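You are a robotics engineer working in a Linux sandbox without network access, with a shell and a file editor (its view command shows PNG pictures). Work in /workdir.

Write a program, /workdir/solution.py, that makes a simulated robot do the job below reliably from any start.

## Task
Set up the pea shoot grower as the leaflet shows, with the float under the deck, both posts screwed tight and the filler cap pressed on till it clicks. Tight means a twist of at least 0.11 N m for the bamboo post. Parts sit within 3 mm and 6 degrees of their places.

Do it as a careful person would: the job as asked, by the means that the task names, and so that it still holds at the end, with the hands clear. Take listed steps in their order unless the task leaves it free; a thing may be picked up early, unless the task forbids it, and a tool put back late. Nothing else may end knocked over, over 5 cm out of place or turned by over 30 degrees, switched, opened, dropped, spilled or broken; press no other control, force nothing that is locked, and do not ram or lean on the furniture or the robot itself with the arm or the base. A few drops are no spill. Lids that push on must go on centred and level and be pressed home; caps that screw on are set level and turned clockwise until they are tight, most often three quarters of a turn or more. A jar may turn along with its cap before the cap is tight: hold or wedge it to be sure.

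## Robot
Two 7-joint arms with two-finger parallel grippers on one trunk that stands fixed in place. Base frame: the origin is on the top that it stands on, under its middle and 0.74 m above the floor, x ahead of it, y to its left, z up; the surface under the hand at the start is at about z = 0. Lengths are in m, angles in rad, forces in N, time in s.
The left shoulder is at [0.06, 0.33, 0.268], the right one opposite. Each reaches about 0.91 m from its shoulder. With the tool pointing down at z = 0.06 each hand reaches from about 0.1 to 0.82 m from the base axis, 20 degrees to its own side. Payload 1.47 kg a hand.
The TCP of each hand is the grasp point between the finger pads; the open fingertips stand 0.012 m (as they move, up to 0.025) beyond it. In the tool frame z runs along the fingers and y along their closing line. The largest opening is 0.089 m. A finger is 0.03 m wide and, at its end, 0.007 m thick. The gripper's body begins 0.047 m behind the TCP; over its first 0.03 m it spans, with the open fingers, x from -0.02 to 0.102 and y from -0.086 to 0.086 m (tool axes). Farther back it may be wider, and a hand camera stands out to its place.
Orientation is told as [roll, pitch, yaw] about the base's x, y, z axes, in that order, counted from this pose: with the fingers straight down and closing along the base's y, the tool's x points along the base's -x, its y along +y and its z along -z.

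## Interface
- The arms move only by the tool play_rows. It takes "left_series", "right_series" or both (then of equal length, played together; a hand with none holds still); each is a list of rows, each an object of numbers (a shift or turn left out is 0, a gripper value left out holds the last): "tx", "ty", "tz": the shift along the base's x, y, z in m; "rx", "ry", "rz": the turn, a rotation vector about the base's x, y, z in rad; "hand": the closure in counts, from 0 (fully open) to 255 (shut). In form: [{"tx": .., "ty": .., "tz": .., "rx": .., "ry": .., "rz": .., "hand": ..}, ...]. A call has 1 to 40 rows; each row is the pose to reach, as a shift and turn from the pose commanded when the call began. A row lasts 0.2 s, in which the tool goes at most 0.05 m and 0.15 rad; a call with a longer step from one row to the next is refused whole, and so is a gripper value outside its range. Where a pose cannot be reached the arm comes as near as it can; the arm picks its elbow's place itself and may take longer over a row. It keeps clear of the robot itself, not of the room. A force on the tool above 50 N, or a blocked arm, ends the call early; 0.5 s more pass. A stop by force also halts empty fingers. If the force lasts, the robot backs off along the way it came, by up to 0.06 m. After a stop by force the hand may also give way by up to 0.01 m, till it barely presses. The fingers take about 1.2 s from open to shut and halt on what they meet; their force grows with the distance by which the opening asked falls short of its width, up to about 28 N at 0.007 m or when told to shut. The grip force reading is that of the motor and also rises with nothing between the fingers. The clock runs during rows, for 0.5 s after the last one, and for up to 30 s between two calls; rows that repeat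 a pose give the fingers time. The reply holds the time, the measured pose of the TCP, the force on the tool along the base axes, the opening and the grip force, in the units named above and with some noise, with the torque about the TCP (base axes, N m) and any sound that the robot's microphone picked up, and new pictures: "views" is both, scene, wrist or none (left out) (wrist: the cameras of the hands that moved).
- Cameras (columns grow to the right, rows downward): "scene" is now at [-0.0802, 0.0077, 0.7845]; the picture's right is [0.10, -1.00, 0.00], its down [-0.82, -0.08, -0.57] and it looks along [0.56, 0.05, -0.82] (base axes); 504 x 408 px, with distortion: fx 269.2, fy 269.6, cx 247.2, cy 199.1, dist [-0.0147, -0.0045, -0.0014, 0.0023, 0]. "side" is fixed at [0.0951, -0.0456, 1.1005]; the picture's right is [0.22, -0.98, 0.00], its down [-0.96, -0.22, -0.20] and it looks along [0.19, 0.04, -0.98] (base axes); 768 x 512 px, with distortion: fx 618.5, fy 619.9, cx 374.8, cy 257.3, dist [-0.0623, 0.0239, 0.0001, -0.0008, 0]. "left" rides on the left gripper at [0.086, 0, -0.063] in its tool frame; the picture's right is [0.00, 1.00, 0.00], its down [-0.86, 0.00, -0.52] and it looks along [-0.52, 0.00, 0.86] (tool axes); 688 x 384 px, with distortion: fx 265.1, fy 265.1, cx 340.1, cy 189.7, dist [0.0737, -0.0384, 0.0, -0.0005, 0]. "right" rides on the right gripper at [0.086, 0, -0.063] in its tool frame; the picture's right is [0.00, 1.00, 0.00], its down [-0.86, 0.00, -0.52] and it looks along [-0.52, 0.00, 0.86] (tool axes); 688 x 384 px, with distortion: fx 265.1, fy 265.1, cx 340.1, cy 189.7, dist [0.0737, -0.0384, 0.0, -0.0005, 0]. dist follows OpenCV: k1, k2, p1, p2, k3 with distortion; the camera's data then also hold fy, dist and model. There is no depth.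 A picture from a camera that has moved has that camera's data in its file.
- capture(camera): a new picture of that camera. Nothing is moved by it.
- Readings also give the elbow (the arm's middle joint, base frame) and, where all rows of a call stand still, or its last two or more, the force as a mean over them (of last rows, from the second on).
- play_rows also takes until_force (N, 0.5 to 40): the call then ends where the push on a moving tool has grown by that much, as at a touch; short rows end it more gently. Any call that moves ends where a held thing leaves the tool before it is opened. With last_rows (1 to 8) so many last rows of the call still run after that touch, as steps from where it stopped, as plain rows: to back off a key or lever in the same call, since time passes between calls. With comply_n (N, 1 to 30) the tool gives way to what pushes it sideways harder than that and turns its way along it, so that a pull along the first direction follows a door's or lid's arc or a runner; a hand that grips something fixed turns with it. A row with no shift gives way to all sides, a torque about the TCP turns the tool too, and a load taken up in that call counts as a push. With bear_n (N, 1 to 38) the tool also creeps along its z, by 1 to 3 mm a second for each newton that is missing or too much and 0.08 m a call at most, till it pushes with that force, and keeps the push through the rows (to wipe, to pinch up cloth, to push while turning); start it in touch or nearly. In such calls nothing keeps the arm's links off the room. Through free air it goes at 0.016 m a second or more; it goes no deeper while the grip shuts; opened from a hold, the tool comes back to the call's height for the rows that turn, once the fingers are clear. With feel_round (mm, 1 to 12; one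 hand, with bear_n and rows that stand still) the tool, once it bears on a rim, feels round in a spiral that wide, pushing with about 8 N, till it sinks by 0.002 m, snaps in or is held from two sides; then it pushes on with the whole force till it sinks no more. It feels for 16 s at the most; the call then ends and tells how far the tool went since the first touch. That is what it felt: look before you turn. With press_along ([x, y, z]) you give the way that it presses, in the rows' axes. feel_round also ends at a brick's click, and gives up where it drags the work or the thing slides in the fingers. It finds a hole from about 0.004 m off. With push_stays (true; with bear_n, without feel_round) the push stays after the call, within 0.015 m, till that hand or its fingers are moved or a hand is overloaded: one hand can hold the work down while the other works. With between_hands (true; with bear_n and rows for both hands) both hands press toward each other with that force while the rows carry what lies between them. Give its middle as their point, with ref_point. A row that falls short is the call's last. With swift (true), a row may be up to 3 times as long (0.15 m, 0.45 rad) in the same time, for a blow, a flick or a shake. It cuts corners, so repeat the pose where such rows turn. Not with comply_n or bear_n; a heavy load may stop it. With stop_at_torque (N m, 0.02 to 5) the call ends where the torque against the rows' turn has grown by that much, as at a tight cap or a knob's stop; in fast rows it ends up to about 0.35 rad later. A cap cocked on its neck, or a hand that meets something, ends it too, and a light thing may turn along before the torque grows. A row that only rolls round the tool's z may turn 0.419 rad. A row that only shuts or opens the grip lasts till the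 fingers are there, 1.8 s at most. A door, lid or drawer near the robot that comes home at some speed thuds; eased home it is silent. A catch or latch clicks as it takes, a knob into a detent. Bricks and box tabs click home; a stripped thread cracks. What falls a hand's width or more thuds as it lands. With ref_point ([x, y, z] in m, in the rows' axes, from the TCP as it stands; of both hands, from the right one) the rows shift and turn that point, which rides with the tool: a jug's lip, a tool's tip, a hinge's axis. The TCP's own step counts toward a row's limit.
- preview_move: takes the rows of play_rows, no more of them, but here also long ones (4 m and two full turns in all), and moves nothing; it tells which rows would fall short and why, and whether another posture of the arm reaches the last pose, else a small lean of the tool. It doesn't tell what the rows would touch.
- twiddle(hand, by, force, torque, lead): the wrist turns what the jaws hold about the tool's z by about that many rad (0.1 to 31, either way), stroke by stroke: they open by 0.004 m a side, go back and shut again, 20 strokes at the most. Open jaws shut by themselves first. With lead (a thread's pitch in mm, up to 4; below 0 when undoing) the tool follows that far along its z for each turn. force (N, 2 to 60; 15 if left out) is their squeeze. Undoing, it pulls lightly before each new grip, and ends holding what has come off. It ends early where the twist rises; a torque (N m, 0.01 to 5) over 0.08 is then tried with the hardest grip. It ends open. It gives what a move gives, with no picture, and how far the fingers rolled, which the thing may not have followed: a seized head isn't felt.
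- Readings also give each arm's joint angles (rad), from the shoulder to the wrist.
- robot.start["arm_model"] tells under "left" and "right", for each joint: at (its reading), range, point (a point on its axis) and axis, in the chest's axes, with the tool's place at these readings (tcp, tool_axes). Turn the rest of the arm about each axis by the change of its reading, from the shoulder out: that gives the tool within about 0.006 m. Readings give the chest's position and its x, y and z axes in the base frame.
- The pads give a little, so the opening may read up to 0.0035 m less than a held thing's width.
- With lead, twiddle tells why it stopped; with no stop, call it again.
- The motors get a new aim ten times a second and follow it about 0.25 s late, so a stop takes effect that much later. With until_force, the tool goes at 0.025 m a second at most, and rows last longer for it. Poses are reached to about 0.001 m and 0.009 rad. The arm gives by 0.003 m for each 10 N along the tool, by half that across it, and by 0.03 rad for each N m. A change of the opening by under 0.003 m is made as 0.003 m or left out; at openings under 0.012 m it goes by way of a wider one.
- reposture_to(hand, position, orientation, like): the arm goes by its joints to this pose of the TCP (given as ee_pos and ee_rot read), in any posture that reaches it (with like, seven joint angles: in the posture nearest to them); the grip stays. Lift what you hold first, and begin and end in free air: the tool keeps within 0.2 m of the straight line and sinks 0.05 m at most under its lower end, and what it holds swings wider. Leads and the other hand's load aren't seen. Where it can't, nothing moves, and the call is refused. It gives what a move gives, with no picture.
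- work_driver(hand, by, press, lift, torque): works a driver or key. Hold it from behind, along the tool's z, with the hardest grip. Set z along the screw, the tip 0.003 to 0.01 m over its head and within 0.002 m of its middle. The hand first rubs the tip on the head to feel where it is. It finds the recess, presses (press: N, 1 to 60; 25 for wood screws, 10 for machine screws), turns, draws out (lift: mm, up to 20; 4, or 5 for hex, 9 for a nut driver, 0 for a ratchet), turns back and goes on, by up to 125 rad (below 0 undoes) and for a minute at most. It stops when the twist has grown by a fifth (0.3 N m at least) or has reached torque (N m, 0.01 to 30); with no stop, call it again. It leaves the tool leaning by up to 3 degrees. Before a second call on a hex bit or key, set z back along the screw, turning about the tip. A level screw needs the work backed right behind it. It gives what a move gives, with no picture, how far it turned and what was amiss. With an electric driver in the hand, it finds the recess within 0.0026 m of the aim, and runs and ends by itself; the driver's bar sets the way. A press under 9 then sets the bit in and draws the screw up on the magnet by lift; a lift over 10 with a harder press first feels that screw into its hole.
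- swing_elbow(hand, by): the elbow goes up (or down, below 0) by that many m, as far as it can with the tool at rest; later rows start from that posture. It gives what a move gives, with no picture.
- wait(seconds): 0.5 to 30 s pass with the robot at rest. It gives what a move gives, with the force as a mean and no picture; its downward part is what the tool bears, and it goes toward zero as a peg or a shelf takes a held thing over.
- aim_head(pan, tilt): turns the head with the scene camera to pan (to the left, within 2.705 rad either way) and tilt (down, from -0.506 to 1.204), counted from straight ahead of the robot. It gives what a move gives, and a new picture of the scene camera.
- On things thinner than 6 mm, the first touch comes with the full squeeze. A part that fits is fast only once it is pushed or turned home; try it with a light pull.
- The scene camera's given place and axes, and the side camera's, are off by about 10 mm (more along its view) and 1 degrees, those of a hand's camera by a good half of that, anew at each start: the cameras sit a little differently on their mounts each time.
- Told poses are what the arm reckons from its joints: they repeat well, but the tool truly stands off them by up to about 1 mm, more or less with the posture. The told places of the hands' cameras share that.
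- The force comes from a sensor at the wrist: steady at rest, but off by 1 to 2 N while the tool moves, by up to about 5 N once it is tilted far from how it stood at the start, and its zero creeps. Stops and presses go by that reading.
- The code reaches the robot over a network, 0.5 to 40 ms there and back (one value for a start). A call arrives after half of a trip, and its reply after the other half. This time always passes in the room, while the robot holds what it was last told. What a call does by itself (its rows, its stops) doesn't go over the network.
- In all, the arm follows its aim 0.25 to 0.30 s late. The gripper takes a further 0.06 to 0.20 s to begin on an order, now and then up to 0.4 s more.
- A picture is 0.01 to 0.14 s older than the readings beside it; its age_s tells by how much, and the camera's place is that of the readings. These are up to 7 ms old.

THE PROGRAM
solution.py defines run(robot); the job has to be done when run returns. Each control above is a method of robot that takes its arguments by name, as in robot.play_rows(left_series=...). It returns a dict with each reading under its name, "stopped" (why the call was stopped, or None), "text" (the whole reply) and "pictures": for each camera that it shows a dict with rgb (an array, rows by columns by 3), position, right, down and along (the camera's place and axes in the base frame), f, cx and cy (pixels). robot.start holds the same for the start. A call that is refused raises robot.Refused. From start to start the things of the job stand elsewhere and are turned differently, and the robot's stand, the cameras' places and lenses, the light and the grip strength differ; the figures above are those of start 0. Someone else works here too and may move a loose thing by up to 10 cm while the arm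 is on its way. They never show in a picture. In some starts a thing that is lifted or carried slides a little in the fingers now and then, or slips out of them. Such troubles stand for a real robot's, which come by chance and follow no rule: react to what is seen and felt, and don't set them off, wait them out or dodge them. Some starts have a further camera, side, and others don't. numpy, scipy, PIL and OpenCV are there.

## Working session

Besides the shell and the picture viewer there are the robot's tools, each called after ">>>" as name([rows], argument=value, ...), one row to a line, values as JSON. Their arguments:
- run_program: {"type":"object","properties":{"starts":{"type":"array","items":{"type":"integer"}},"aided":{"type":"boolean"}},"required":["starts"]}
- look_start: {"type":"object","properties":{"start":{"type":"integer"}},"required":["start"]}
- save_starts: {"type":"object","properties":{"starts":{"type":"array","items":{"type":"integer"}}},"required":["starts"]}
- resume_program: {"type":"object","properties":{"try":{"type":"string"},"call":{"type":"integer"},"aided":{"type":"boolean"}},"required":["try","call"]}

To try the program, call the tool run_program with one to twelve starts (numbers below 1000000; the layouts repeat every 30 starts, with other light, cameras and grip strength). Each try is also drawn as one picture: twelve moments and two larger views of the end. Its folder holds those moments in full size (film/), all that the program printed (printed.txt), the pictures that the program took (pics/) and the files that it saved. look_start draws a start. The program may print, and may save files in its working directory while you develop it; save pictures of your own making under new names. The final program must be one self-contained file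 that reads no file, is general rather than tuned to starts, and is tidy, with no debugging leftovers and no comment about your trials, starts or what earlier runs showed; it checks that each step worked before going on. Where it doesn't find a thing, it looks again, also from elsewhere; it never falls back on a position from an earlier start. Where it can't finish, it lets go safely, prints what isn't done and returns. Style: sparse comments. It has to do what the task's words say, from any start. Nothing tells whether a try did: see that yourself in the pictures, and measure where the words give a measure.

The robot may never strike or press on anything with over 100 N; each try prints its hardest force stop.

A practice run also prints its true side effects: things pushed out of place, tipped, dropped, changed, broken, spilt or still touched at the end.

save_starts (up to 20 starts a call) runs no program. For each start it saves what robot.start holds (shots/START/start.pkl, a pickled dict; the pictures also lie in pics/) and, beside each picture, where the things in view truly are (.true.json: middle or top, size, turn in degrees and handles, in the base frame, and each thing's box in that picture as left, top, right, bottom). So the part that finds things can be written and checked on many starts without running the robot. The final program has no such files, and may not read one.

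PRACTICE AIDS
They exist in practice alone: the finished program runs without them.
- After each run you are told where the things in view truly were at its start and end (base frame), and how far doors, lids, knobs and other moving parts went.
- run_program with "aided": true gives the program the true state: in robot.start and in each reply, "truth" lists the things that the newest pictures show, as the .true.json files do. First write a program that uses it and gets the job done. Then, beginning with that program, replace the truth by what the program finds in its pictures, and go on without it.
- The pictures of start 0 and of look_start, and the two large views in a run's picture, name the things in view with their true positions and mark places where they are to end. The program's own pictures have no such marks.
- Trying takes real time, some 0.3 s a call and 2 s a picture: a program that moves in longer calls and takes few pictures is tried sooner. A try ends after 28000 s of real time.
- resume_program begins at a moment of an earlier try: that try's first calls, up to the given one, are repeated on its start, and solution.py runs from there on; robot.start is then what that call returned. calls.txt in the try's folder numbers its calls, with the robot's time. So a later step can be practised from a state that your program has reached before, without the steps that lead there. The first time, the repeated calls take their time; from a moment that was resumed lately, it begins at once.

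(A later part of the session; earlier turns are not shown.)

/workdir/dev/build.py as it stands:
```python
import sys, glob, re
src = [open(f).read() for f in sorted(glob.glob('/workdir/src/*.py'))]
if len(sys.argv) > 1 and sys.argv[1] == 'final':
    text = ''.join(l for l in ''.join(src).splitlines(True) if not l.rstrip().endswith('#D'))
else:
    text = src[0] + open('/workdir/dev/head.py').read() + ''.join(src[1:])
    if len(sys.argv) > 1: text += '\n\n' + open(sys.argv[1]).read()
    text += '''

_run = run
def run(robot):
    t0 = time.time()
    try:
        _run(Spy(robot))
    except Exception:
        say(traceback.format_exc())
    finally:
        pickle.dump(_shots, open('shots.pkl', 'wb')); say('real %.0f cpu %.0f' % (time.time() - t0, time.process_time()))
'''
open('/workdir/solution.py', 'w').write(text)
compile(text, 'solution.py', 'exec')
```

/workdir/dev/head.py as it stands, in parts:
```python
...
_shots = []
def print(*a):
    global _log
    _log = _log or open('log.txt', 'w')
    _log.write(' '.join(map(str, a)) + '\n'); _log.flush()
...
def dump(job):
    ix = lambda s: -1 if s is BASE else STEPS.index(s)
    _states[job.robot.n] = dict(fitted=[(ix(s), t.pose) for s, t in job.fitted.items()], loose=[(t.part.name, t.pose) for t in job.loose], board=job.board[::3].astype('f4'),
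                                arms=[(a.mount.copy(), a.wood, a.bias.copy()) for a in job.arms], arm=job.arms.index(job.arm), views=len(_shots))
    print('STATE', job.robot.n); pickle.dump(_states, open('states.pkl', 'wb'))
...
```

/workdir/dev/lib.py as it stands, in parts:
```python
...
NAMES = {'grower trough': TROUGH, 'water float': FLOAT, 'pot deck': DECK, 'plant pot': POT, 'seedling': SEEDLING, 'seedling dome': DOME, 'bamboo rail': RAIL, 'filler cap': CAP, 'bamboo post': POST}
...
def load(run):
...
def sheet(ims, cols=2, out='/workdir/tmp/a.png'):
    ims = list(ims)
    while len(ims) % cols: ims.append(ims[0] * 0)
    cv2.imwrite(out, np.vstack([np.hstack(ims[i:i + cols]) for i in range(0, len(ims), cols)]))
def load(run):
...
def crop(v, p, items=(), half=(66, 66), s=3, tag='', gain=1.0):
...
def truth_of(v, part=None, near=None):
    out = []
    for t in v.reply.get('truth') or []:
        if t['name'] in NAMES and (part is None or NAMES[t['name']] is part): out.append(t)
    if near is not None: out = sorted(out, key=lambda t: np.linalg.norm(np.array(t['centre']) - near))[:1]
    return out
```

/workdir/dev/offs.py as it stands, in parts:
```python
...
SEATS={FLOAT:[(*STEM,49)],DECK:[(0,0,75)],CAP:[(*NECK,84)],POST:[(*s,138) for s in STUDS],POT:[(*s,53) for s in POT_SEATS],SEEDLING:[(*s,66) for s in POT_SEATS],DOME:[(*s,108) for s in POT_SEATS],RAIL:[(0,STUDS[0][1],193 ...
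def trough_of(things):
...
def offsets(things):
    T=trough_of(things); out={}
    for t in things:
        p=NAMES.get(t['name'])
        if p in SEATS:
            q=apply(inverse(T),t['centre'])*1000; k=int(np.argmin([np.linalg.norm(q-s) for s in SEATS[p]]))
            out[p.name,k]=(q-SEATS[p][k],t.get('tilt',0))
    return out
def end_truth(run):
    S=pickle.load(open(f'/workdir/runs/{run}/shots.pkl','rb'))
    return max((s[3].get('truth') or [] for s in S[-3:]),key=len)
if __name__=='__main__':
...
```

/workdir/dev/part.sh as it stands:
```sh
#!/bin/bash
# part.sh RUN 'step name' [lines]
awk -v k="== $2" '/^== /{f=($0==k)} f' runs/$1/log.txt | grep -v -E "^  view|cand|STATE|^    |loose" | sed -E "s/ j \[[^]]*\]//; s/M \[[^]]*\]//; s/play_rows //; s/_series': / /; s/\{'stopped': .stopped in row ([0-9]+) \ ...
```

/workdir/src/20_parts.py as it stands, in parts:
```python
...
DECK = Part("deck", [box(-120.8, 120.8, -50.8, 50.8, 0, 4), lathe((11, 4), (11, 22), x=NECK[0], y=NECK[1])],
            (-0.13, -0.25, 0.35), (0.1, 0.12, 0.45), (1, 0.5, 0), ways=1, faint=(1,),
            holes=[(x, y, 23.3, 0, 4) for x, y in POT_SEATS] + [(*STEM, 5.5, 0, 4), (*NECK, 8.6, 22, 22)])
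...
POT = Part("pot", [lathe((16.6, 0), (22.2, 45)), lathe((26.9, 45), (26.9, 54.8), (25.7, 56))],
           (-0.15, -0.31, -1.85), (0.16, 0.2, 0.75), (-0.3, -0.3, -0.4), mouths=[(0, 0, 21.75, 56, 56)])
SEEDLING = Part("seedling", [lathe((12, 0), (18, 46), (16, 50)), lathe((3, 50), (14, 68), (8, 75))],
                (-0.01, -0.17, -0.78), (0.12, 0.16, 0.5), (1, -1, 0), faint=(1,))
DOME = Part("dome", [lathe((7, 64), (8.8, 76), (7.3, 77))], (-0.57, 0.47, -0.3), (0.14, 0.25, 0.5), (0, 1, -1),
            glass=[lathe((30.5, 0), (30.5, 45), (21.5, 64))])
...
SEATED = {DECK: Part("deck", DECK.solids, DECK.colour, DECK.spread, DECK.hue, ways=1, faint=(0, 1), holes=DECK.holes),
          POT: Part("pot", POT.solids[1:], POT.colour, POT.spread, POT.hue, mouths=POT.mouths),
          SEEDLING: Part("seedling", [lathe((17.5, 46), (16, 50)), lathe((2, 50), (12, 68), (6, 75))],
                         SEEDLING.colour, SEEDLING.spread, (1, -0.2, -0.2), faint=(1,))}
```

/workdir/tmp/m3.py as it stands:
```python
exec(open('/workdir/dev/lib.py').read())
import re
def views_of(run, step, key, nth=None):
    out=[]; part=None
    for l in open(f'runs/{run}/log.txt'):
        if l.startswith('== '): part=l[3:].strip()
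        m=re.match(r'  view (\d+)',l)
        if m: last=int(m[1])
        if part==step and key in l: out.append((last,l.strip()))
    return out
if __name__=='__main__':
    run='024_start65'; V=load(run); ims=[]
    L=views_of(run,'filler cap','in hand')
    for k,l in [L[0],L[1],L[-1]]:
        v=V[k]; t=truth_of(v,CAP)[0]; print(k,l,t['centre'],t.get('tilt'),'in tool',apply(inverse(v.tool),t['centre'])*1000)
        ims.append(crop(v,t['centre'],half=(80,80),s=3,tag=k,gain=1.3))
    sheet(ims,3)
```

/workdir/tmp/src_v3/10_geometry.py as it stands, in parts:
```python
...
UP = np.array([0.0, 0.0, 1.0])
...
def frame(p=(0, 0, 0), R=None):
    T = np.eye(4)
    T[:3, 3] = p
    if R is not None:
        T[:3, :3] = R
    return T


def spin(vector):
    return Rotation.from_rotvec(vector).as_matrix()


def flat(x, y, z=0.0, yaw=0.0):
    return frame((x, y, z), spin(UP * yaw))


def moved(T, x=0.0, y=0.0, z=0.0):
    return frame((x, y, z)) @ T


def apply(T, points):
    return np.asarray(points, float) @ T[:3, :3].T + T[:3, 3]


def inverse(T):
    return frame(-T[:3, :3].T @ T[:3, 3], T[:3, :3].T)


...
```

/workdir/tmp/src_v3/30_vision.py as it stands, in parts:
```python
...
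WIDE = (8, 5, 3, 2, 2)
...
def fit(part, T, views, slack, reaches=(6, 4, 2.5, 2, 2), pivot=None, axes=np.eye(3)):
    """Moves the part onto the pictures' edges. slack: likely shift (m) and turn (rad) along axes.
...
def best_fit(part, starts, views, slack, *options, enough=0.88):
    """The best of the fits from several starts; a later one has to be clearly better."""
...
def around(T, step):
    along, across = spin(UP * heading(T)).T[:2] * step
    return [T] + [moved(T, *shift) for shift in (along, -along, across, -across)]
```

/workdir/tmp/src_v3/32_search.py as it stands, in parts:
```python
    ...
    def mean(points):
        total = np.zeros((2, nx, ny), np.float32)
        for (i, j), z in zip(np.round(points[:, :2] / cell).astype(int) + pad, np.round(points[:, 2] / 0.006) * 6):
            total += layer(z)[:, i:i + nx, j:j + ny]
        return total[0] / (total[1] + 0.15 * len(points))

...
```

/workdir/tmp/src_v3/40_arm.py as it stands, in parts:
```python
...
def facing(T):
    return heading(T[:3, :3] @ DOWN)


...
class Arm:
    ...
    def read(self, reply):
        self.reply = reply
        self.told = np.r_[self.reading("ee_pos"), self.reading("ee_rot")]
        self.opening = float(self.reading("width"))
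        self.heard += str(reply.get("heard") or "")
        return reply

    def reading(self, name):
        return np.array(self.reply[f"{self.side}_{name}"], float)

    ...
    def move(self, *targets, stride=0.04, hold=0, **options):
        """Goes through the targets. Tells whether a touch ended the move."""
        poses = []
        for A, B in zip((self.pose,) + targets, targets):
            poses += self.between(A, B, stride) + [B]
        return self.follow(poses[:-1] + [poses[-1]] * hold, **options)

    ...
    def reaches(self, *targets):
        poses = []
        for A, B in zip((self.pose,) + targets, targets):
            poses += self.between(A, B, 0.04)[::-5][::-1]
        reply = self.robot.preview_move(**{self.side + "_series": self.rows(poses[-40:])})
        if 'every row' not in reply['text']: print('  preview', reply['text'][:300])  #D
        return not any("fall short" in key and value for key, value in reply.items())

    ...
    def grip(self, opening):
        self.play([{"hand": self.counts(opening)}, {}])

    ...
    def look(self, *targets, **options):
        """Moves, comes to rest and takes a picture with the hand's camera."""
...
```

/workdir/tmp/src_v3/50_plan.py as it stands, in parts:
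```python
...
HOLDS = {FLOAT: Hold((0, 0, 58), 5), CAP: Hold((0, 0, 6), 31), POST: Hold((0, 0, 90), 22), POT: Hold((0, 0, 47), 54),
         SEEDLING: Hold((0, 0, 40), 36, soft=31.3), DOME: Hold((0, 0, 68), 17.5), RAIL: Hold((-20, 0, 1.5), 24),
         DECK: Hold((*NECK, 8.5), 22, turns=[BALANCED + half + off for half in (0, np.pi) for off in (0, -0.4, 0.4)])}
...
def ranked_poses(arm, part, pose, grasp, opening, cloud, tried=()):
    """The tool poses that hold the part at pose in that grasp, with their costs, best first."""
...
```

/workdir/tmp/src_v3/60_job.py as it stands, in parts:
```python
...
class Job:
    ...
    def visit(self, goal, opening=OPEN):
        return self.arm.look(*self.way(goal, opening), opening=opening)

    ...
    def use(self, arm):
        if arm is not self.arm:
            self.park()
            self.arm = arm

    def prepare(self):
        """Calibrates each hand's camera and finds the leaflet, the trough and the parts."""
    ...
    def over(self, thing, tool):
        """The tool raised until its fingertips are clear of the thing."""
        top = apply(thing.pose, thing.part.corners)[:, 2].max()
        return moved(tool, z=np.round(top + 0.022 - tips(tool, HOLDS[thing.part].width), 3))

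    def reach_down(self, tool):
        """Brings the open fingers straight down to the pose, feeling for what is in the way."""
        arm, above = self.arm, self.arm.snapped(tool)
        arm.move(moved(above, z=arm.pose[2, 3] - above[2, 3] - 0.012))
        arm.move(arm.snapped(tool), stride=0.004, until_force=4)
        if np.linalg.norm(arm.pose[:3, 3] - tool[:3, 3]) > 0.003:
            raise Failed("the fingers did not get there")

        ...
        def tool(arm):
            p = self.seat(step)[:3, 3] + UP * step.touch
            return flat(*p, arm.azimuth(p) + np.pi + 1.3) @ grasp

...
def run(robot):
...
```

```bash
cd /workdir && python3 - <<'EOF'
s=open('dev/offs.py').read()
s=s.replace('''    return max((s[3].get('truth') or [] for s in S[-3:]),key=len)''','''    out=[]
    for s in S[::-1][:6]:
        for t in s[3].get('truth') or []:
            if t['name'] in NAMES and not any(o['name']==t['name'] and np.linalg.norm(np.subtract(o['centre'],t['centre']))<0.05 for o in out): out.append(t)
    return out''')
open('dev/offs.py','w').write(s)
EOF
cat > tmp/e1.py <<'EOF'
exec(open('/workdir/dev/offs.py').read().split("if __name__")[0])
import collections
from multiprocessing import Pool
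RUNS=[r for r in sorted(os.listdir('runs')) if r[:3] in sys.argv[1:]]
def nums(t): return np.array(re.findall(r'-?\d+\.?\d*',t),float)
def one(run):
    V=load(run); E=end_truth(run); TT=trough_of(E); off=offsets(E); out=[]; P={p.name:p for p in HOLDS}; cnt=collections.Counter(); part=None
    for l in open(f'runs/{run}/log.txt'):
        if l.startswith('== '): part=P[l[3:].strip()]; k=cnt[part]; cnt[part]+=1; done=False
        m=re.match(r'  view (\d+)',l)
        if m: last=int(m[1])
        if l.startswith('  in hand'): hv=V[last]
        if l.startswith('#'): told=nums(l.split('->')[1].split('F')[0])
        if l.startswith('  lowered'): lo=nums(l)[:4]; lt=told; lv=hv
        if 'CHECK flat' in l and not done and part in (POT,SEEDLING,DOME,DECK):
            done=True; ck=nums(l)[:2]; A=spin(UP*facing(lv.tool)); R=TT[:3,:3]
            h=truth_of(lv,part,apply(lv.tool,(0,0,0.04)))
            if not h: continue
            shift=lt[:3]-np.array(lv.reply[lv.side+'_ee_pos'])
            nominal=apply(TT,np.array(SEATS[part][k])/1000)
            released=(np.array(h[0]['centre'])+shift-nominal)*1000      # true offset from the nominal place at release
            final=R@off[part.name,k][0]
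            par={SEEDLING:('pot',k),DOME:('pot',k),POT:('deck',0)}.get(part); parent=R@off[par][0] if par else np.zeros(3)
            t=lambda v:(v@A)[:2]
            lean=np.arcsin(lv.tool[:3,2]@A[:,0])
            out.append((part.name,run[-2:],k,lean,t(released),t(final),t(parent),t(R@np.r_[lo[:2],0]),t(R@np.r_[ck,0])))
    return out
if __name__=='__main__':
    with Pool(2) as Pl: res=sum(Pl.map(one,RUNS),[])
    for n in ('deck','pot','seedling','dome'):
        r=[x for x in res if x[0]==n]; rel,fin,par,lo,ck=(np.array([x[i] for x in r]) for i in range(4,9))
        f=lambda v:'%s sd %s'%(v.mean(0),v.std(0))
        print(n,len(r)); print('  released vs nominal',f(rel),'| vs parent',f(rel-par),'| believed',f(lo)); print('  final-released',f(fin-rel),'| final vs parent',f(fin-par),'| camera error',f(ck-(fin-par)))
        if n=='seedling':
            for x in r: print('     ',x[1],x[2],'%.2f'%x[3],'rel',x[4]-x[6],'fin',x[5]-x[6],'par',x[6],'lo',x[7],'ck',x[8])
EOF
OMP_NUM_THREADS=1 python3 tmp/e1.py 027
```

```text
deck 12
  released vs nominal [ 0.09 -0.04] sd [0.77 0.6 ] | vs parent [ 0.09 -0.04] sd [0.77 0.6 ] | believed [-0.19  0.09] sd [0.32 0.39]
  final-released [-0.32  0.32] sd [0.81 0.9 ] | final vs parent [-0.23  0.28] sd [0.74 0.77] | camera error [ 0.42 -0.27] sd [0.86 0.83]
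pot 36
  released vs nominal [-0.12  0.06] sd [1.09 0.74] | vs parent [-0.2   0.05] sd [0.77 0.78] | believed [-0.07  0.15] sd [0.46 0.45]
  final-released [ 0.15 -0.06] sd [0.74 0.68] | final vs parent [-0.05 -0.01] sd [0.64 0.84] | camera error [-0.02  0.04] sd [0.75 0.73]
seedling 36
  released vs nominal [0.14 0.33] sd [0.76 1.01] | vs parent [0.   0.33] sd [0.82 0.82] | believed [0.01 0.18] sd [0.39 0.44]
  final-released [ 0.31 -0.32] sd [0.73 1.11] | final vs parent [0.31 0.01] sd [0.67 1.18] | camera error [ 0.37 -0.07] sd [1.04 0.85]
      47 0 0.30 rel [-0.44  0.47] fin [0. 0.] par [-0.    0.82] lo [-0.   0.5] ck [ 0.  -0.3]
      47 1 0.15 rel [1.33 1.53] fin [0.14 0.99] par [-0.22 -0.6 ] lo [0.8  0.11] ck [0.4  0.01]
      47 2 0.30 rel [0.08 1.02] fin [ 0.11 -0.99] par [-0.03 -1.07] lo [-0.21 -0.37] ck [-0.04 -1.36]
      48 0 0.30 rel [ 0.1  -0.66] fin [ 0.65 -1.26] par [0.57 1.33] lo [0.7 0.5] ck [ 0.81 -0.9 ]
      48 1 0.15 rel [ 0.32 -0.31] fin [ 0.95 -0.3 ] par [-0.55  1.34] lo [-0.3 -0.2] ck [ 0.3 -0.2]
      48 2 0.30 rel [-0.73 -0.57] fin [ 1.   -0.05] par [-0.01 -0.22] lo [ 0.34 -0.84] ck [ 0.79 -0.61]
      50 0 0.30 rel [-1.62  0.54] fin [-0.37  0.93] par [ 1.72 -0.54] lo [-0.5  0.1] ck [ 2.   -0.41]
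      50 1 0.15 rel [-0.76  1.63] fin [-0.37  0.93] par [ 0.93 -1.03] lo [ 0.1 -0. ] ck [ 2.3  -0.31]
      50 2 0.31 rel [-1.06  1.71] fin [-0.98 -2.01] par [ 1.35 -0.82] lo [-0.55  0.47] ck [ 2.03 -0.58]
      51 0 0.30 rel [-0.48 -0.9 ] fin [-0.57 -1.92] par [0.21 1.19] lo [-0.4 -0. ] ck [ 0.4 -0.6]
      51 1 0.15 rel [ 1.27 -0.28] fin [ 0.96 -0.29] par [-0.27  1.49] lo [0.6 0.5] ck [0.3 0.1]
      51 2 0.30 rel [-1.39  0.54] fin [-0.03 -1.  ] par [0.81 1.47] lo [-0.26  0.55] ck [ 0.33 -0.43]
      52 0 0.30 rel [-1.28 -0.21] fin [-0.23 -0.97] par [ 1.09 -0.4 ] lo [ 0.2 -0.1] ck [ 0.61 -1.2 ]
      52 1 0.15 rel [ 0.1  -0.02] fin [-0.47 -1.94] par [-0.05  0.2 ] lo [0.4 0.4] ck [ 1.8 -0.7]
      52 2 0.30 rel [-0.24  1.39] fin [-0.03  1.  ] par [ 0.7  -1.48] lo [0.26 0.18] ck [-0.08  0.29]
      53 0 0.30 rel [0.21 1.32] fin [-0.18  2.23] par [-0.91  0.07] lo [-0.41  0.8 ] ck [0.19 1.2 ]
      53 1 0.14 rel [-0.66 -1.35] fin [ 0.17 -2.23] par [-0.81 -1.35] lo [-0.4 -0.9] ck [ 1.  -0.7]
      53 2 0.30 rel [0.74 1.12] fin [1.12 0.87] par [-0.71 -0.75] lo [-0.01  0.41] ck [0.69 0.5 ]
      55 0 0.29 rel [-0.09  1.1 ] fin [0.01 1.  ] par [ 0.78 -0.11] lo [-0.   0.5] ck [0.3 0.5]
      55 1 0.15 rel [0.81 0.59] fin [0.01 1.  ] par [ 0.99 -0.62] lo [ 0.5 -0.1] ck [ 2.2 -0.5]
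      55 2 0.29 rel [-1.65  0.4 ] fin [0.47 2.19] par [ 2.42 -0.52] lo [0.07 0.12] ck [1.17 1.04]
      56 0 0.30 rel [-0.13 -0.34] fin [0. 0.] par [-1.09 -0.23] lo [-0.15  0.17] ck [1.7  0.98]
      56 1 0.15 rel [1.01 0.37] fin [ 1.   -0.03] par [-0.67 -0.29] lo [0.2 0.5] ck [0.59 0.71]
      56 2 0.30 rel [-0.13 -0.9 ] fin [ 0.96 -1.03] par [-1.4  -1.16] lo [ 0.1 -0.6] ck [0.5 0.1]
      58 0 0.30 rel [0.99 0.67] fin [1.66 1.12] par [-0.22 -0.36] lo [ 0.2 -0.3] ck [0.9  0.41]
      58 1 0.15 rel [ 0.75 -0.22] fin [-0.27  2.22] par [-0.39 -0.79] lo [ 0.5 -0.2] ck [0.59 1.2 ]
      58 2 0.30 rel [ 0.11 -0.53] fin [0.83 0.55] par [-1.11 -0.4 ] lo [-0.3  0.1] ck [0.3 0.1]
      59 0 0.30 rel [-0.2   0.68] fin [0. 0.] par [0.42 0.59] lo [-0.81  0.89] ck [ 0.2 -0.4]
      59 1 0.15 rel [-0.06  1.75] fin [-0.39  1.36] par [-0.44 -0.69] lo [0.2 0.6] ck [-0.1  0.5]
      59 2 0.30 rel [ 1.04 -0.78] fin [ 0.73 -1.21] par [-0.01  0.68] lo [0.1  0.03] ck [ 0.74 -0.42]
      71 0 0.30 rel [-0.26 -0.47] fin [0.12 0.99] par [1.17 1.07] lo [-0.2  0.4] ck [-0.2  0.2]
      71 1 -0.15 rel [0.42 0.15] fin [ 0.99 -0.12] par [0.07 2.08] lo [0.5 0.6] ck [0.  0.2]
      71 2 0.30 rel [-0.16  0.38] fin [ 0.15 -0.99] par [1.07 0.32] lo [-0.4   0.72] ck [ 0.13 -0.48]
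      74 0 0.30 rel [1.11 1.19] fin [ 2.22 -0.23] par [-0.06  0.38] lo [-0.2  0.6] ck [1.2  0.11]
      74 1 0.30 rel [1.46 0.26] fin [ 0.85 -0.53] par [-1.32  0.18] lo [ 0.3 -0.3] ck [ 0.21 -0.6 ]
      74 2 0.30 rel [-0.43  0.63] fin [0. 0.] par [1.03 0.06] lo [-0.6  0.5] ck [0.3 0.3]
dome 36
  released vs nominal [-0.01  0.11] sd [1.17 0.87] | vs parent [-0.06 -0.07] sd [0.79 0.72] | believed [-0.25 -0.01] sd [0.53 0.42]
  final-released [-0.06  0.12] sd [0.67 0.59] | final vs parent [-0.11  0.04] sd [0.66 0.68] | camera error [ 0.03 -0.06] sd [0.58 0.4 ]
```

```bash
cd /workdir && cat > tmp/e2.py <<'EOF'
exec(open('/workdir/tmp/m3.py').read().split("if __name__")[0])
ims=[]
for run,n in [('027_start53',0),('027_start53',1),('027_start55',2),('027_start50',2),('027_start58',1),('027_start52',1)]:
    V=load(run); k,l=views_of(run,'seedling','CHECK flat')[n]; v=V[k]
    t=truth_of(v,SEEDLING,apply(v.tool,(0,0,0.06)))[0]; c=np.array(t['centre']); out=[]
    for w in V[k-1:]:
        s=truth_of(w,SEEDLING,c); p=truth_of(w,POT,c)
        if s and p and np.linalg.norm(np.array(s[0]['centre'])[:2]-c[:2])<0.01:
            e=(tuple(np.round(np.array(s[0]['centre'])*1000).astype(int).tolist()),s[0].get('tilt'),tuple(np.round(np.array(p[0]['centre'])[:2]*1000).astype(int).tolist()))
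            if not out or out[-1]!=e: out.append(e)
    print(run,l[10:28],out, t['size'])
    T=flat(*c)@frame((0,0,-0.0375)); 
    ims.append(crop(v,c+[0,0,0.01],[(SEATED[SEEDLING],T)],half=(62,62),s=4,tag=run,gain=1.8))
sheet(ims,3)
EOF
python3 tmp/e2.py
```

```text
027_start53  [-1.2 0.2 0.0 | y [((413, 38, 128), 0, (413, 39)), ((415, 40, 66), 0, (413, 39))] [0.036, 0.036, 0.075]
027_start53  [0.7 1.0 0.0 | ya [((340, 8, 128), 0, (340, 9)), ((338, 8, 66), 0, (340, 9))] [0.036, 0.036, 0.075]
027_start55  [-0.7 1.4 0.0 | y [((333, -48, 129), 0, (334, -48)), ((336, -46, 66), 0, (335, -48))] [0.036, 0.036, 0.075]
027_start50  [1.1 1.8 0.0 | ya [((303, -44, 128), 2, (306, -45)), ((303, -46, 66), 0, (305, -45))] [0.036, 0.036, 0.075]
027_start58  [-1.2 0.6 0.0 | y [((344, 15, 129), 0, (345, 16)), ((347, 15, 66), 0, (345, 16))] [0.036, 0.036, 0.075]
027_start52  [0.7 1.8 0.0 | ya [((364, -65, 128), 0, (364, -64)), ((361, -64, 66), 0, (363, -64)), ((362, -64, 66), 0, (364, -64))] [0.036, 0.036, 0.075]
```

View /workdir/tmp/a.png

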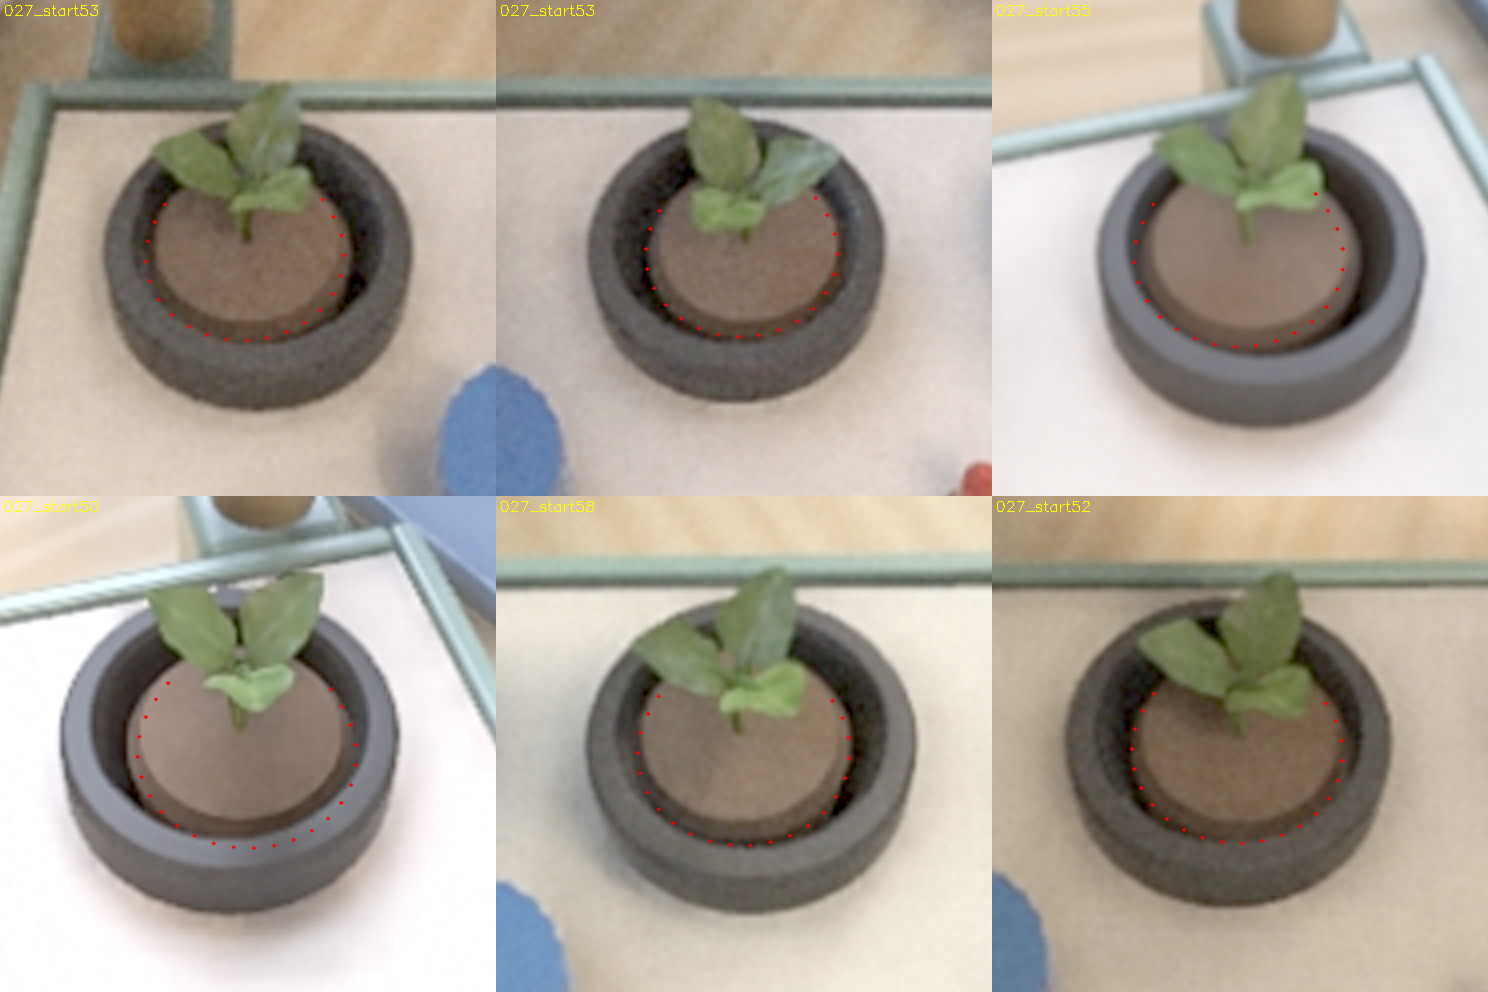

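```bash
cd /workdir && for r in 47 50 53 55 56 58 71 74; do echo "$r: $(awk '/^== /{printf " |%s", substr($2,1,4)} /track deck/{gsub(/\[/,"",$3); printf " %s,%s", $3,$4}' runs/027_start$r/log.txt | cut -c1-420)"; done; dev/part.sh 027_start50 "filler cap" 40
```

```text
47:  |floa |deck 0.2,-0.6 |fill -1.3,-0.3 -1.6,0.5 -0.6,-0.4 -0.9,0.1 |post |post -0.4,0.4 |pot -0.6,0.2 -1.2,-0.9 -1.1,-1.5 |pot -1.0,-0.5 -1.3,-0.0 |pot -0.8,-0.1 -0.9,0.0 |seed -0.7,-0.1 -1.4,-0.0 -1.3,0.2 |seed -0.8,0.0 -0.9,0.2 |seed -0.4,-0.0 -0.6,0.2 |dome -1.0,0.3 -1.1,0.4 |dome -0.8,0.4 -0.7,0.6 |dome -0.5,0.5 -0.4,0.5 |rail -0.3,0.3 -0.3,0.2
50:  |floa |deck 0.6,0.1 |fill 0.7,0.5 0.7,1.2 0.5,1.0 0.5,1.0 |post |post 0.9,0.9 |pot 0.5,0.8 1.2,-0.4 1.2,-0.8 |pot 0.6,1.2 0.5,1.5 0.4,1.8 |pot 0.4,1.8 0.1,1.6 |seed 0.3,1.7 1.0,0.2 |seed 0.8,0.2 0.7,0.9 |seed 0.8,0.2 0.6,0.4 |dome 0.1,0.8 0.0,0.4 |dome 0.1,0.5 0.1,1.1 |dome 0.5,1.1 0.5,1.1 |rail 0.7,1.0 0.6,0.9
53:  |floa |deck 0.1,0.2 |fill -0.7,0.8 -0.8,0.8 -0.2,1.2 0.3,0.6 0.4,-1.4 |post |post 0.8,-1.2 |pot 1.1,-1.3 0.5,-2.3 0.4,-2.7 |pot 0.5,-2.4 0.6,-1.5 |pot 0.8,-1.6 0.7,-1.7 |seed 0.1,-1.6 0.4,-1.3 |seed 0.8,-1.4 0.7,-1.3 |seed 1.0,-1.6 1.2,-1.4 |dome 0.9,-1.2 0.8,-0.9 |dome 1.4,-1.6 1.2,-1.4 1.1,-1.3 |dome 0.9,-1.3 1.0,-1.3 |rail 0.9,-0.9 0.9,-1.0
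55:  |floa |deck 0.7,-0.4 |fill 1.0,0.7 2.5,1.5 0.9,1.6 1.0,1.8 |post |post 0.9,1.0 |pot 0.7,0.9 0.8,0.0 1.2,-0.7 |pot 0.5,-0.4 0.4,1.5 |pot 0.3,0.2 0.2,0.0 |seed 0.7,-0.1 0.7,0.2 |seed 0.7,0.5 0.8,0.9 |seed 0.7,0.1 1.4,0.3 |dome 1.0,0.7 0.5,1.0 |dome 0.7,1.2 0.7,1.2 |dome 0.7,0.8 0.7,0.6 |rail 1.0,0.9 1.0,0.8
56:  |floa |deck 0.7,0.6 |fill 1.2,-1.5 0.2,-1.8 1.8,-0.6 2.0,-1.3 |post |post 1.5,-0.9 |pot 1.3,-0.9 1.5,-2.1 2.2,-2.7 |pot 1.6,-3.3 3.2,-3.1 1.5,-0.8 1.5,-0.7 |pot 1.0,-1.6 0.5,-2.2 |seed 0.5,-2.2 0.5,-2.2 |seed 0.2,-1.7 0.3,-1.3 |seed 1.0,-1.4 0.8,-1.5 |dome 0.8,-1.5 0.8,-1.5 |dome 1.1,-1.4 1.5,-0.4 |dome 1.6,-0.2 1.6,-0.8 |rail 1.7,-0.9 1.5,-0.2
58:  |floa |deck -0.4,-0.2 |fill -1.3,-0.3 -2.1,-0.3 -0.9,-1.4 0.4,-1.9 |post |post 0.8,-1.0 |pot 1.1,-0.8 1.0,-1.8 1.2,-2.1 |pot 0.8,-1.7 0.5,-1.7 |pot 0.8,-1.9 0.5,-2.3 |seed 0.8,-1.8 0.2,-0.9 |seed 0.6,-1.0 0.7,-1.0 |seed 0.8,-1.7 0.6,-1.6 |dome 0.3,-0.9 0.2,-0.2 |dome 0.4,-0.7 0.5,-0.7 |dome 0.9,-0.7 1.3,-0.8 |rail 0.3,-1.1 0.2,-1.1
71:  |floa |deck -0.6,-0.4 |fill 0.2,0.1 0.8,0.6 -0.9,0.7 -0.0,1.2 |post |post 0.8,0.7 |pot 0.7,0.8 0.4,-0.2 0.4,-0.8 |pot 0.2,0.8 -0.0,1.8 |pot 0.5,0.3 0.6,0.2 |seed 0.2,0.3 -0.6,0.8 |seed -0.5,0.9 -0.4,0.9 |seed -0.3,0.9 1.2,0.5 |dome 1.0,0.7 -0.2,0.8 |dome 0.2,0.8 0.3,1.1 0.3,1.1 |dome 0.3,0.8 0.5,0.6 |rail 0.3,0.8 0.5,0.9
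74:  |floa |deck 0.4,-0.1 |fill -0.7,-1.2 -1.4,-0.9 -0.4,-1.0 -0.9,-1.4 |post |post -0.6,-0.2 |pot -0.4,-0.3 -0.8,-1.2 -0.1,-1.8 |pot -0.7,-1.8 -0.8,-0.7 |pot -0.7,-1.0 -1.0,-1.3 |seed -0.5,-1.0 -1.1,-0.1 |seed -0.6,-0.3 -0.5,-0.0 |seed -0.1,-0.2 -0.7,-0.9 0.4,-0.3 |dome 0.3,-0.2 -0.8,0.0 |dome -0.2,-0.2 0.2,-0.1 |dome 0.2,-0.0 0.2,-0.1 |rail -0.8,0.1 -0.4,-0.1
== filler cap
  plan 0.01 left [258.7 238.6 34.4 y 165.0 tilt 0.00,0.00] [306.1 81.9 107.0 | yaw 142.6 tilt 0.00,0.00]
#51 t127 left 8 -> [0.2576, 0.2377, 0.0656] [-0.002, -0.002, 2.878] F [0.24, 0.57, -0.19]  w 0.0456 0.3 
  close look [258.1 238.2 4.2 y 0.0 tilt 0.00,0.00] share 0.95 colour 0.14 moved 0.7
#52 t128 left 1 -> [0.2588, 0.236, 0.0536] [-0.002, -0.002, 2.878] F [0.2, 0.0, 0.1]  w 0.0452 0.1 
#53 t129 left 5, uf4 -> [0.2563, 0.2377, 0.0349] [-0.002, -0.002, 2.88] F [-0.1, 0.2, -0.3]  w 0.0452 0.1 
#54 t131 left 2 -> [0.2561, 0.2376, 0.0348] [-0.002, -0.002, 2.878] F [0.0, 0.05, 0.05]  w 0.0304 23.6 
#55 t134 left 15 -> [0.3055, 0.081, 0.1289] [-0.003, 0.002, 2.499] F [0.11, -0.12, -0.2]  w 0.0304 23.6 
  in hand [0.  0.2 0. ] [ 0.1  0.  -0. ] share 0.92
  track trough [319.9 35.2 0.7 y -112.4 tilt 0.00,0.00] share 0.84 moved 0.3
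  track deck [0.7 0.5 -0.0 y -0.1 tilt 0.00,0.00] share 0.94 moved 0.4
#56 t135 left 1 -> [0.3057, 0.0818, 0.1299] [0.004, -0.004, 2.49] F [0.1, 0.0, -0.1]  w 0.0304 24.0 
#57 t139 left 17, uf3.5 -> [0.3053, 0.0815, 0.108] [-0.003, -0.009, 2.49] F [-0.1, -0.1, 0.4]  w 0.0304 23.9 STOP 17 the force on the tool 
  lowered to [0.2 -0.1 -1.5 y 90.2 tilt 0.09,0.36]
#58 t141 left 2 -> [0.3053, 0.0815, 0.1079] [-0.003, -0.009, 2.49] F [0.05, -0.01, 0.13]  w 0.0396 0.0 
#59 t142 left 6 -> [0.3051, 0.0816, 0.1538] [-0.003, -0.009, 2.49] F [0.01, 0.1, 0.18]  w 0.0396 0.1 
  track trough [319.7 35.1 1.1 y -112.4 tilt 0.00,0.00] share 0.88 moved 0.2
  track deck [0.7 1.2 -0.0 y 0.0 tilt 0.00,0.00] share 0.94 moved 0.8
  CHECK flat [0.1 0.3 0.0 y 0.0 tilt 0.00,0.00] share 1.00 colour 0.65
#60 t145 left 12 -> [0.307, 0.0803, 0.1399] [-0.005, -0.002, -2.628] F [0.1, 0.02, 0.01]  w 0.0396 0.0 
  track trough [319.9 34.7 0.2 y -112.1 tilt 0.00,0.00] share 0.63 moved 0.5
  track deck [0.5 1.0 -0.0 y -0.2 tilt 0.00,0.00] share 0.93 moved 0.3
#61 t147 left 2 -> [0.307, 0.0803, 0.1398] [-0.005, -0.002, -2.628] F [0.05, 0.07, 0.02]  w 0.0 19.3 
#62 t148 left 1 -> [0.3063, 0.0806, 0.1276] [0.005, 0.002, -2.628] F [0.2, 0.2, -0.2]  w 0.0 19.5 
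#63 t149 left 2, uf4 -> [0.3061, 0.0802, 0.12] [-0.004, -0.002, -2.627] F [0.0, 0.3, 0.1]  w 0.0 19.4 
#64 t151 left 10, bear_n: 16, press_along: [0, 0, -1] -> [0.3063, 0.0798, 0.1151] [-0.005, -0.002, -2.629] F [-4.63, 4.93, 14.55]  w 0.0 17.7 heard: s
#65 t153 left 6 -> [0.3059, 0.0802, 0.1434] [-0.005, -0.002, -2.629] F [-0.13, 0.11, -0.02]  w 0.0449 0.0 
  track trough [319.9 35.0 -0.1 y -112.1 tilt 0.00,0.00] share 0.66 moved 0.4
  track deck [0.5 1.0 -0.0 y -0.2 tilt 0.00,0.00] share 0.93 moved 0.1
  CHECK flat [0.1 -0.4 0.0 y 0.0 tilt 0.00,0.00] share 0.98 colour 0.61
```

```bash
cd /workdir && cat tmp/tail_soft.py; cat > tmp/tail_drop.py <<'EOF'
def run(robot):
    job = Job(robot)
    job.prepare()
    job.use(job.arms[1]); arm = job.arm; hold = HOLDS[SEEDLING]
    res = []
    try:
      for thing in [t for t in job.loose if t.part is SEEDLING]:
        cloud = job.cloud(thing)
        picks = [(c + abs(lean - 0.3), T) for lean in (0.3, 0.15) for c, T in ranked_poses(arm, SEEDLING, thing.pose, hold.grasp(0, lean), hold.wide, cloud)]
        tool = next((T for _, T in sorted(picks, key=lambda p: p[0])[:5] if arm.reaches(moved(T, z=0.06), T)), None)
        if tool is None: continue
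        grasp = inverse(thing.pose) @ tool
        view = job.visit(job.over(thing, tool), hold.wide)
        T, share = fit(SEEDLING, thing.pose, [view], [0.003, 0.003, 0, 0, 0, 0], WIDE)
        for i in range(12):
            if share < 0.7: break
            first = (0.044, 0.0385, 0.037, 0.036)[i % 4]
            thing.pose = T
            job.reach_down(T @ grasp); arm.grip(hold.soft)
            held = inverse(arm.pose) @ T; held[1, 3] -= apply(held, hold.point)[1]
            w, f = arm.opening, arm.reading('gripper_force')
            arm.move(moved(arm.pose, z=0.014), stride=0.007, hold=2)
            at = arm.pose @ held; A = spin(UP * facing(arm.pose))
            try: arm.grip(first)
            except Failed: pass
            w1, f1 = arm.opening, arm.reading('gripper_force')
            if first < 0.044: arm.grip(0.044)
            view = arm.look(moved(job.over(thing, arm.pose), z=0.0), stride=0.015, opening=hold.wide)
            T, share = best_fit(SEEDLING, around(flat(*at[:2, 3], T[2, 3]), 0.003), [view], [0.003, 0.003, 0, 0, 0, 0], WIDE)
            res.append((first, w, f, w1, f1, *((T - at)[:3, 3] @ A * 1000)[:2], share))
            print('DROP', np.array(res[-1]))
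        arm.move(moved(arm.pose, z=0.04))
    finally:
        pickle.dump(res, open('drop.pkl', 'wb')); _shots.clear()
EOF
python3 dev/build.py tmp/tail_drop.py
```

```text
def run(robot):
    rng=np.random.default_rng(int(abs(robot.start['right_ee_pos'][0])*1e4))
    arm=Arm(robot,'right'); arm.unwind()
    S=sorted([t for t in robot.start['truth'] if t['name']=='seedling'],key=lambda t:-t['centre'][1])
    out=open('exp.txt','w'); hold=HOLDS[SEEDLING]
    counts=list(rng.permutation([160,162,164,166]))
    def rd(r): return '%.1f/%.1f%s'%(r['right_width']*1000,r['right_gripper_force'],' LEFT' if r['stopped'] else '')
    for t,c in zip(S,counts):
        p=np.r_[t['centre'][:2],0.004]
        tool=flat(*p,np.pi)@hold.grasp(0,0.3)
        arm.move(moved(arm.pose,z=max(0.2-arm.pose[2,3],0)),moved(tool,z=0.13),moved(tool,z=0.012),opening=0.05)
        arm.move(tool,stride=0.004)
        for k in range(20):
            arm.move(moved(tool,y=rng.uniform(-0.0012,0.0012)))
            rs=[robot.play_rows(right_series=[{'hand':int(c)},{}])]
            rs.append(robot.play_rows(right_series=[{'tz':0.01},{'tz':0.02},{'tz':0.02},{'tz':0.02}]))
            if not rs[-1]['stopped']: rs.append(robot.play_rows(right_series=[{'tz':-0.01},{'tz':-0.017},{'tz':-0.02}]))
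            hit=any(x['stopped'] or x['right_gripper_force']>9 for x in rs)
            builtins.print(c,k,*map(rd,rs),'EVENT'*hit,file=out,flush=True)
            arm.read(robot.play_rows(right_series=[{'hand':112},{}]))
            if hit: break
```

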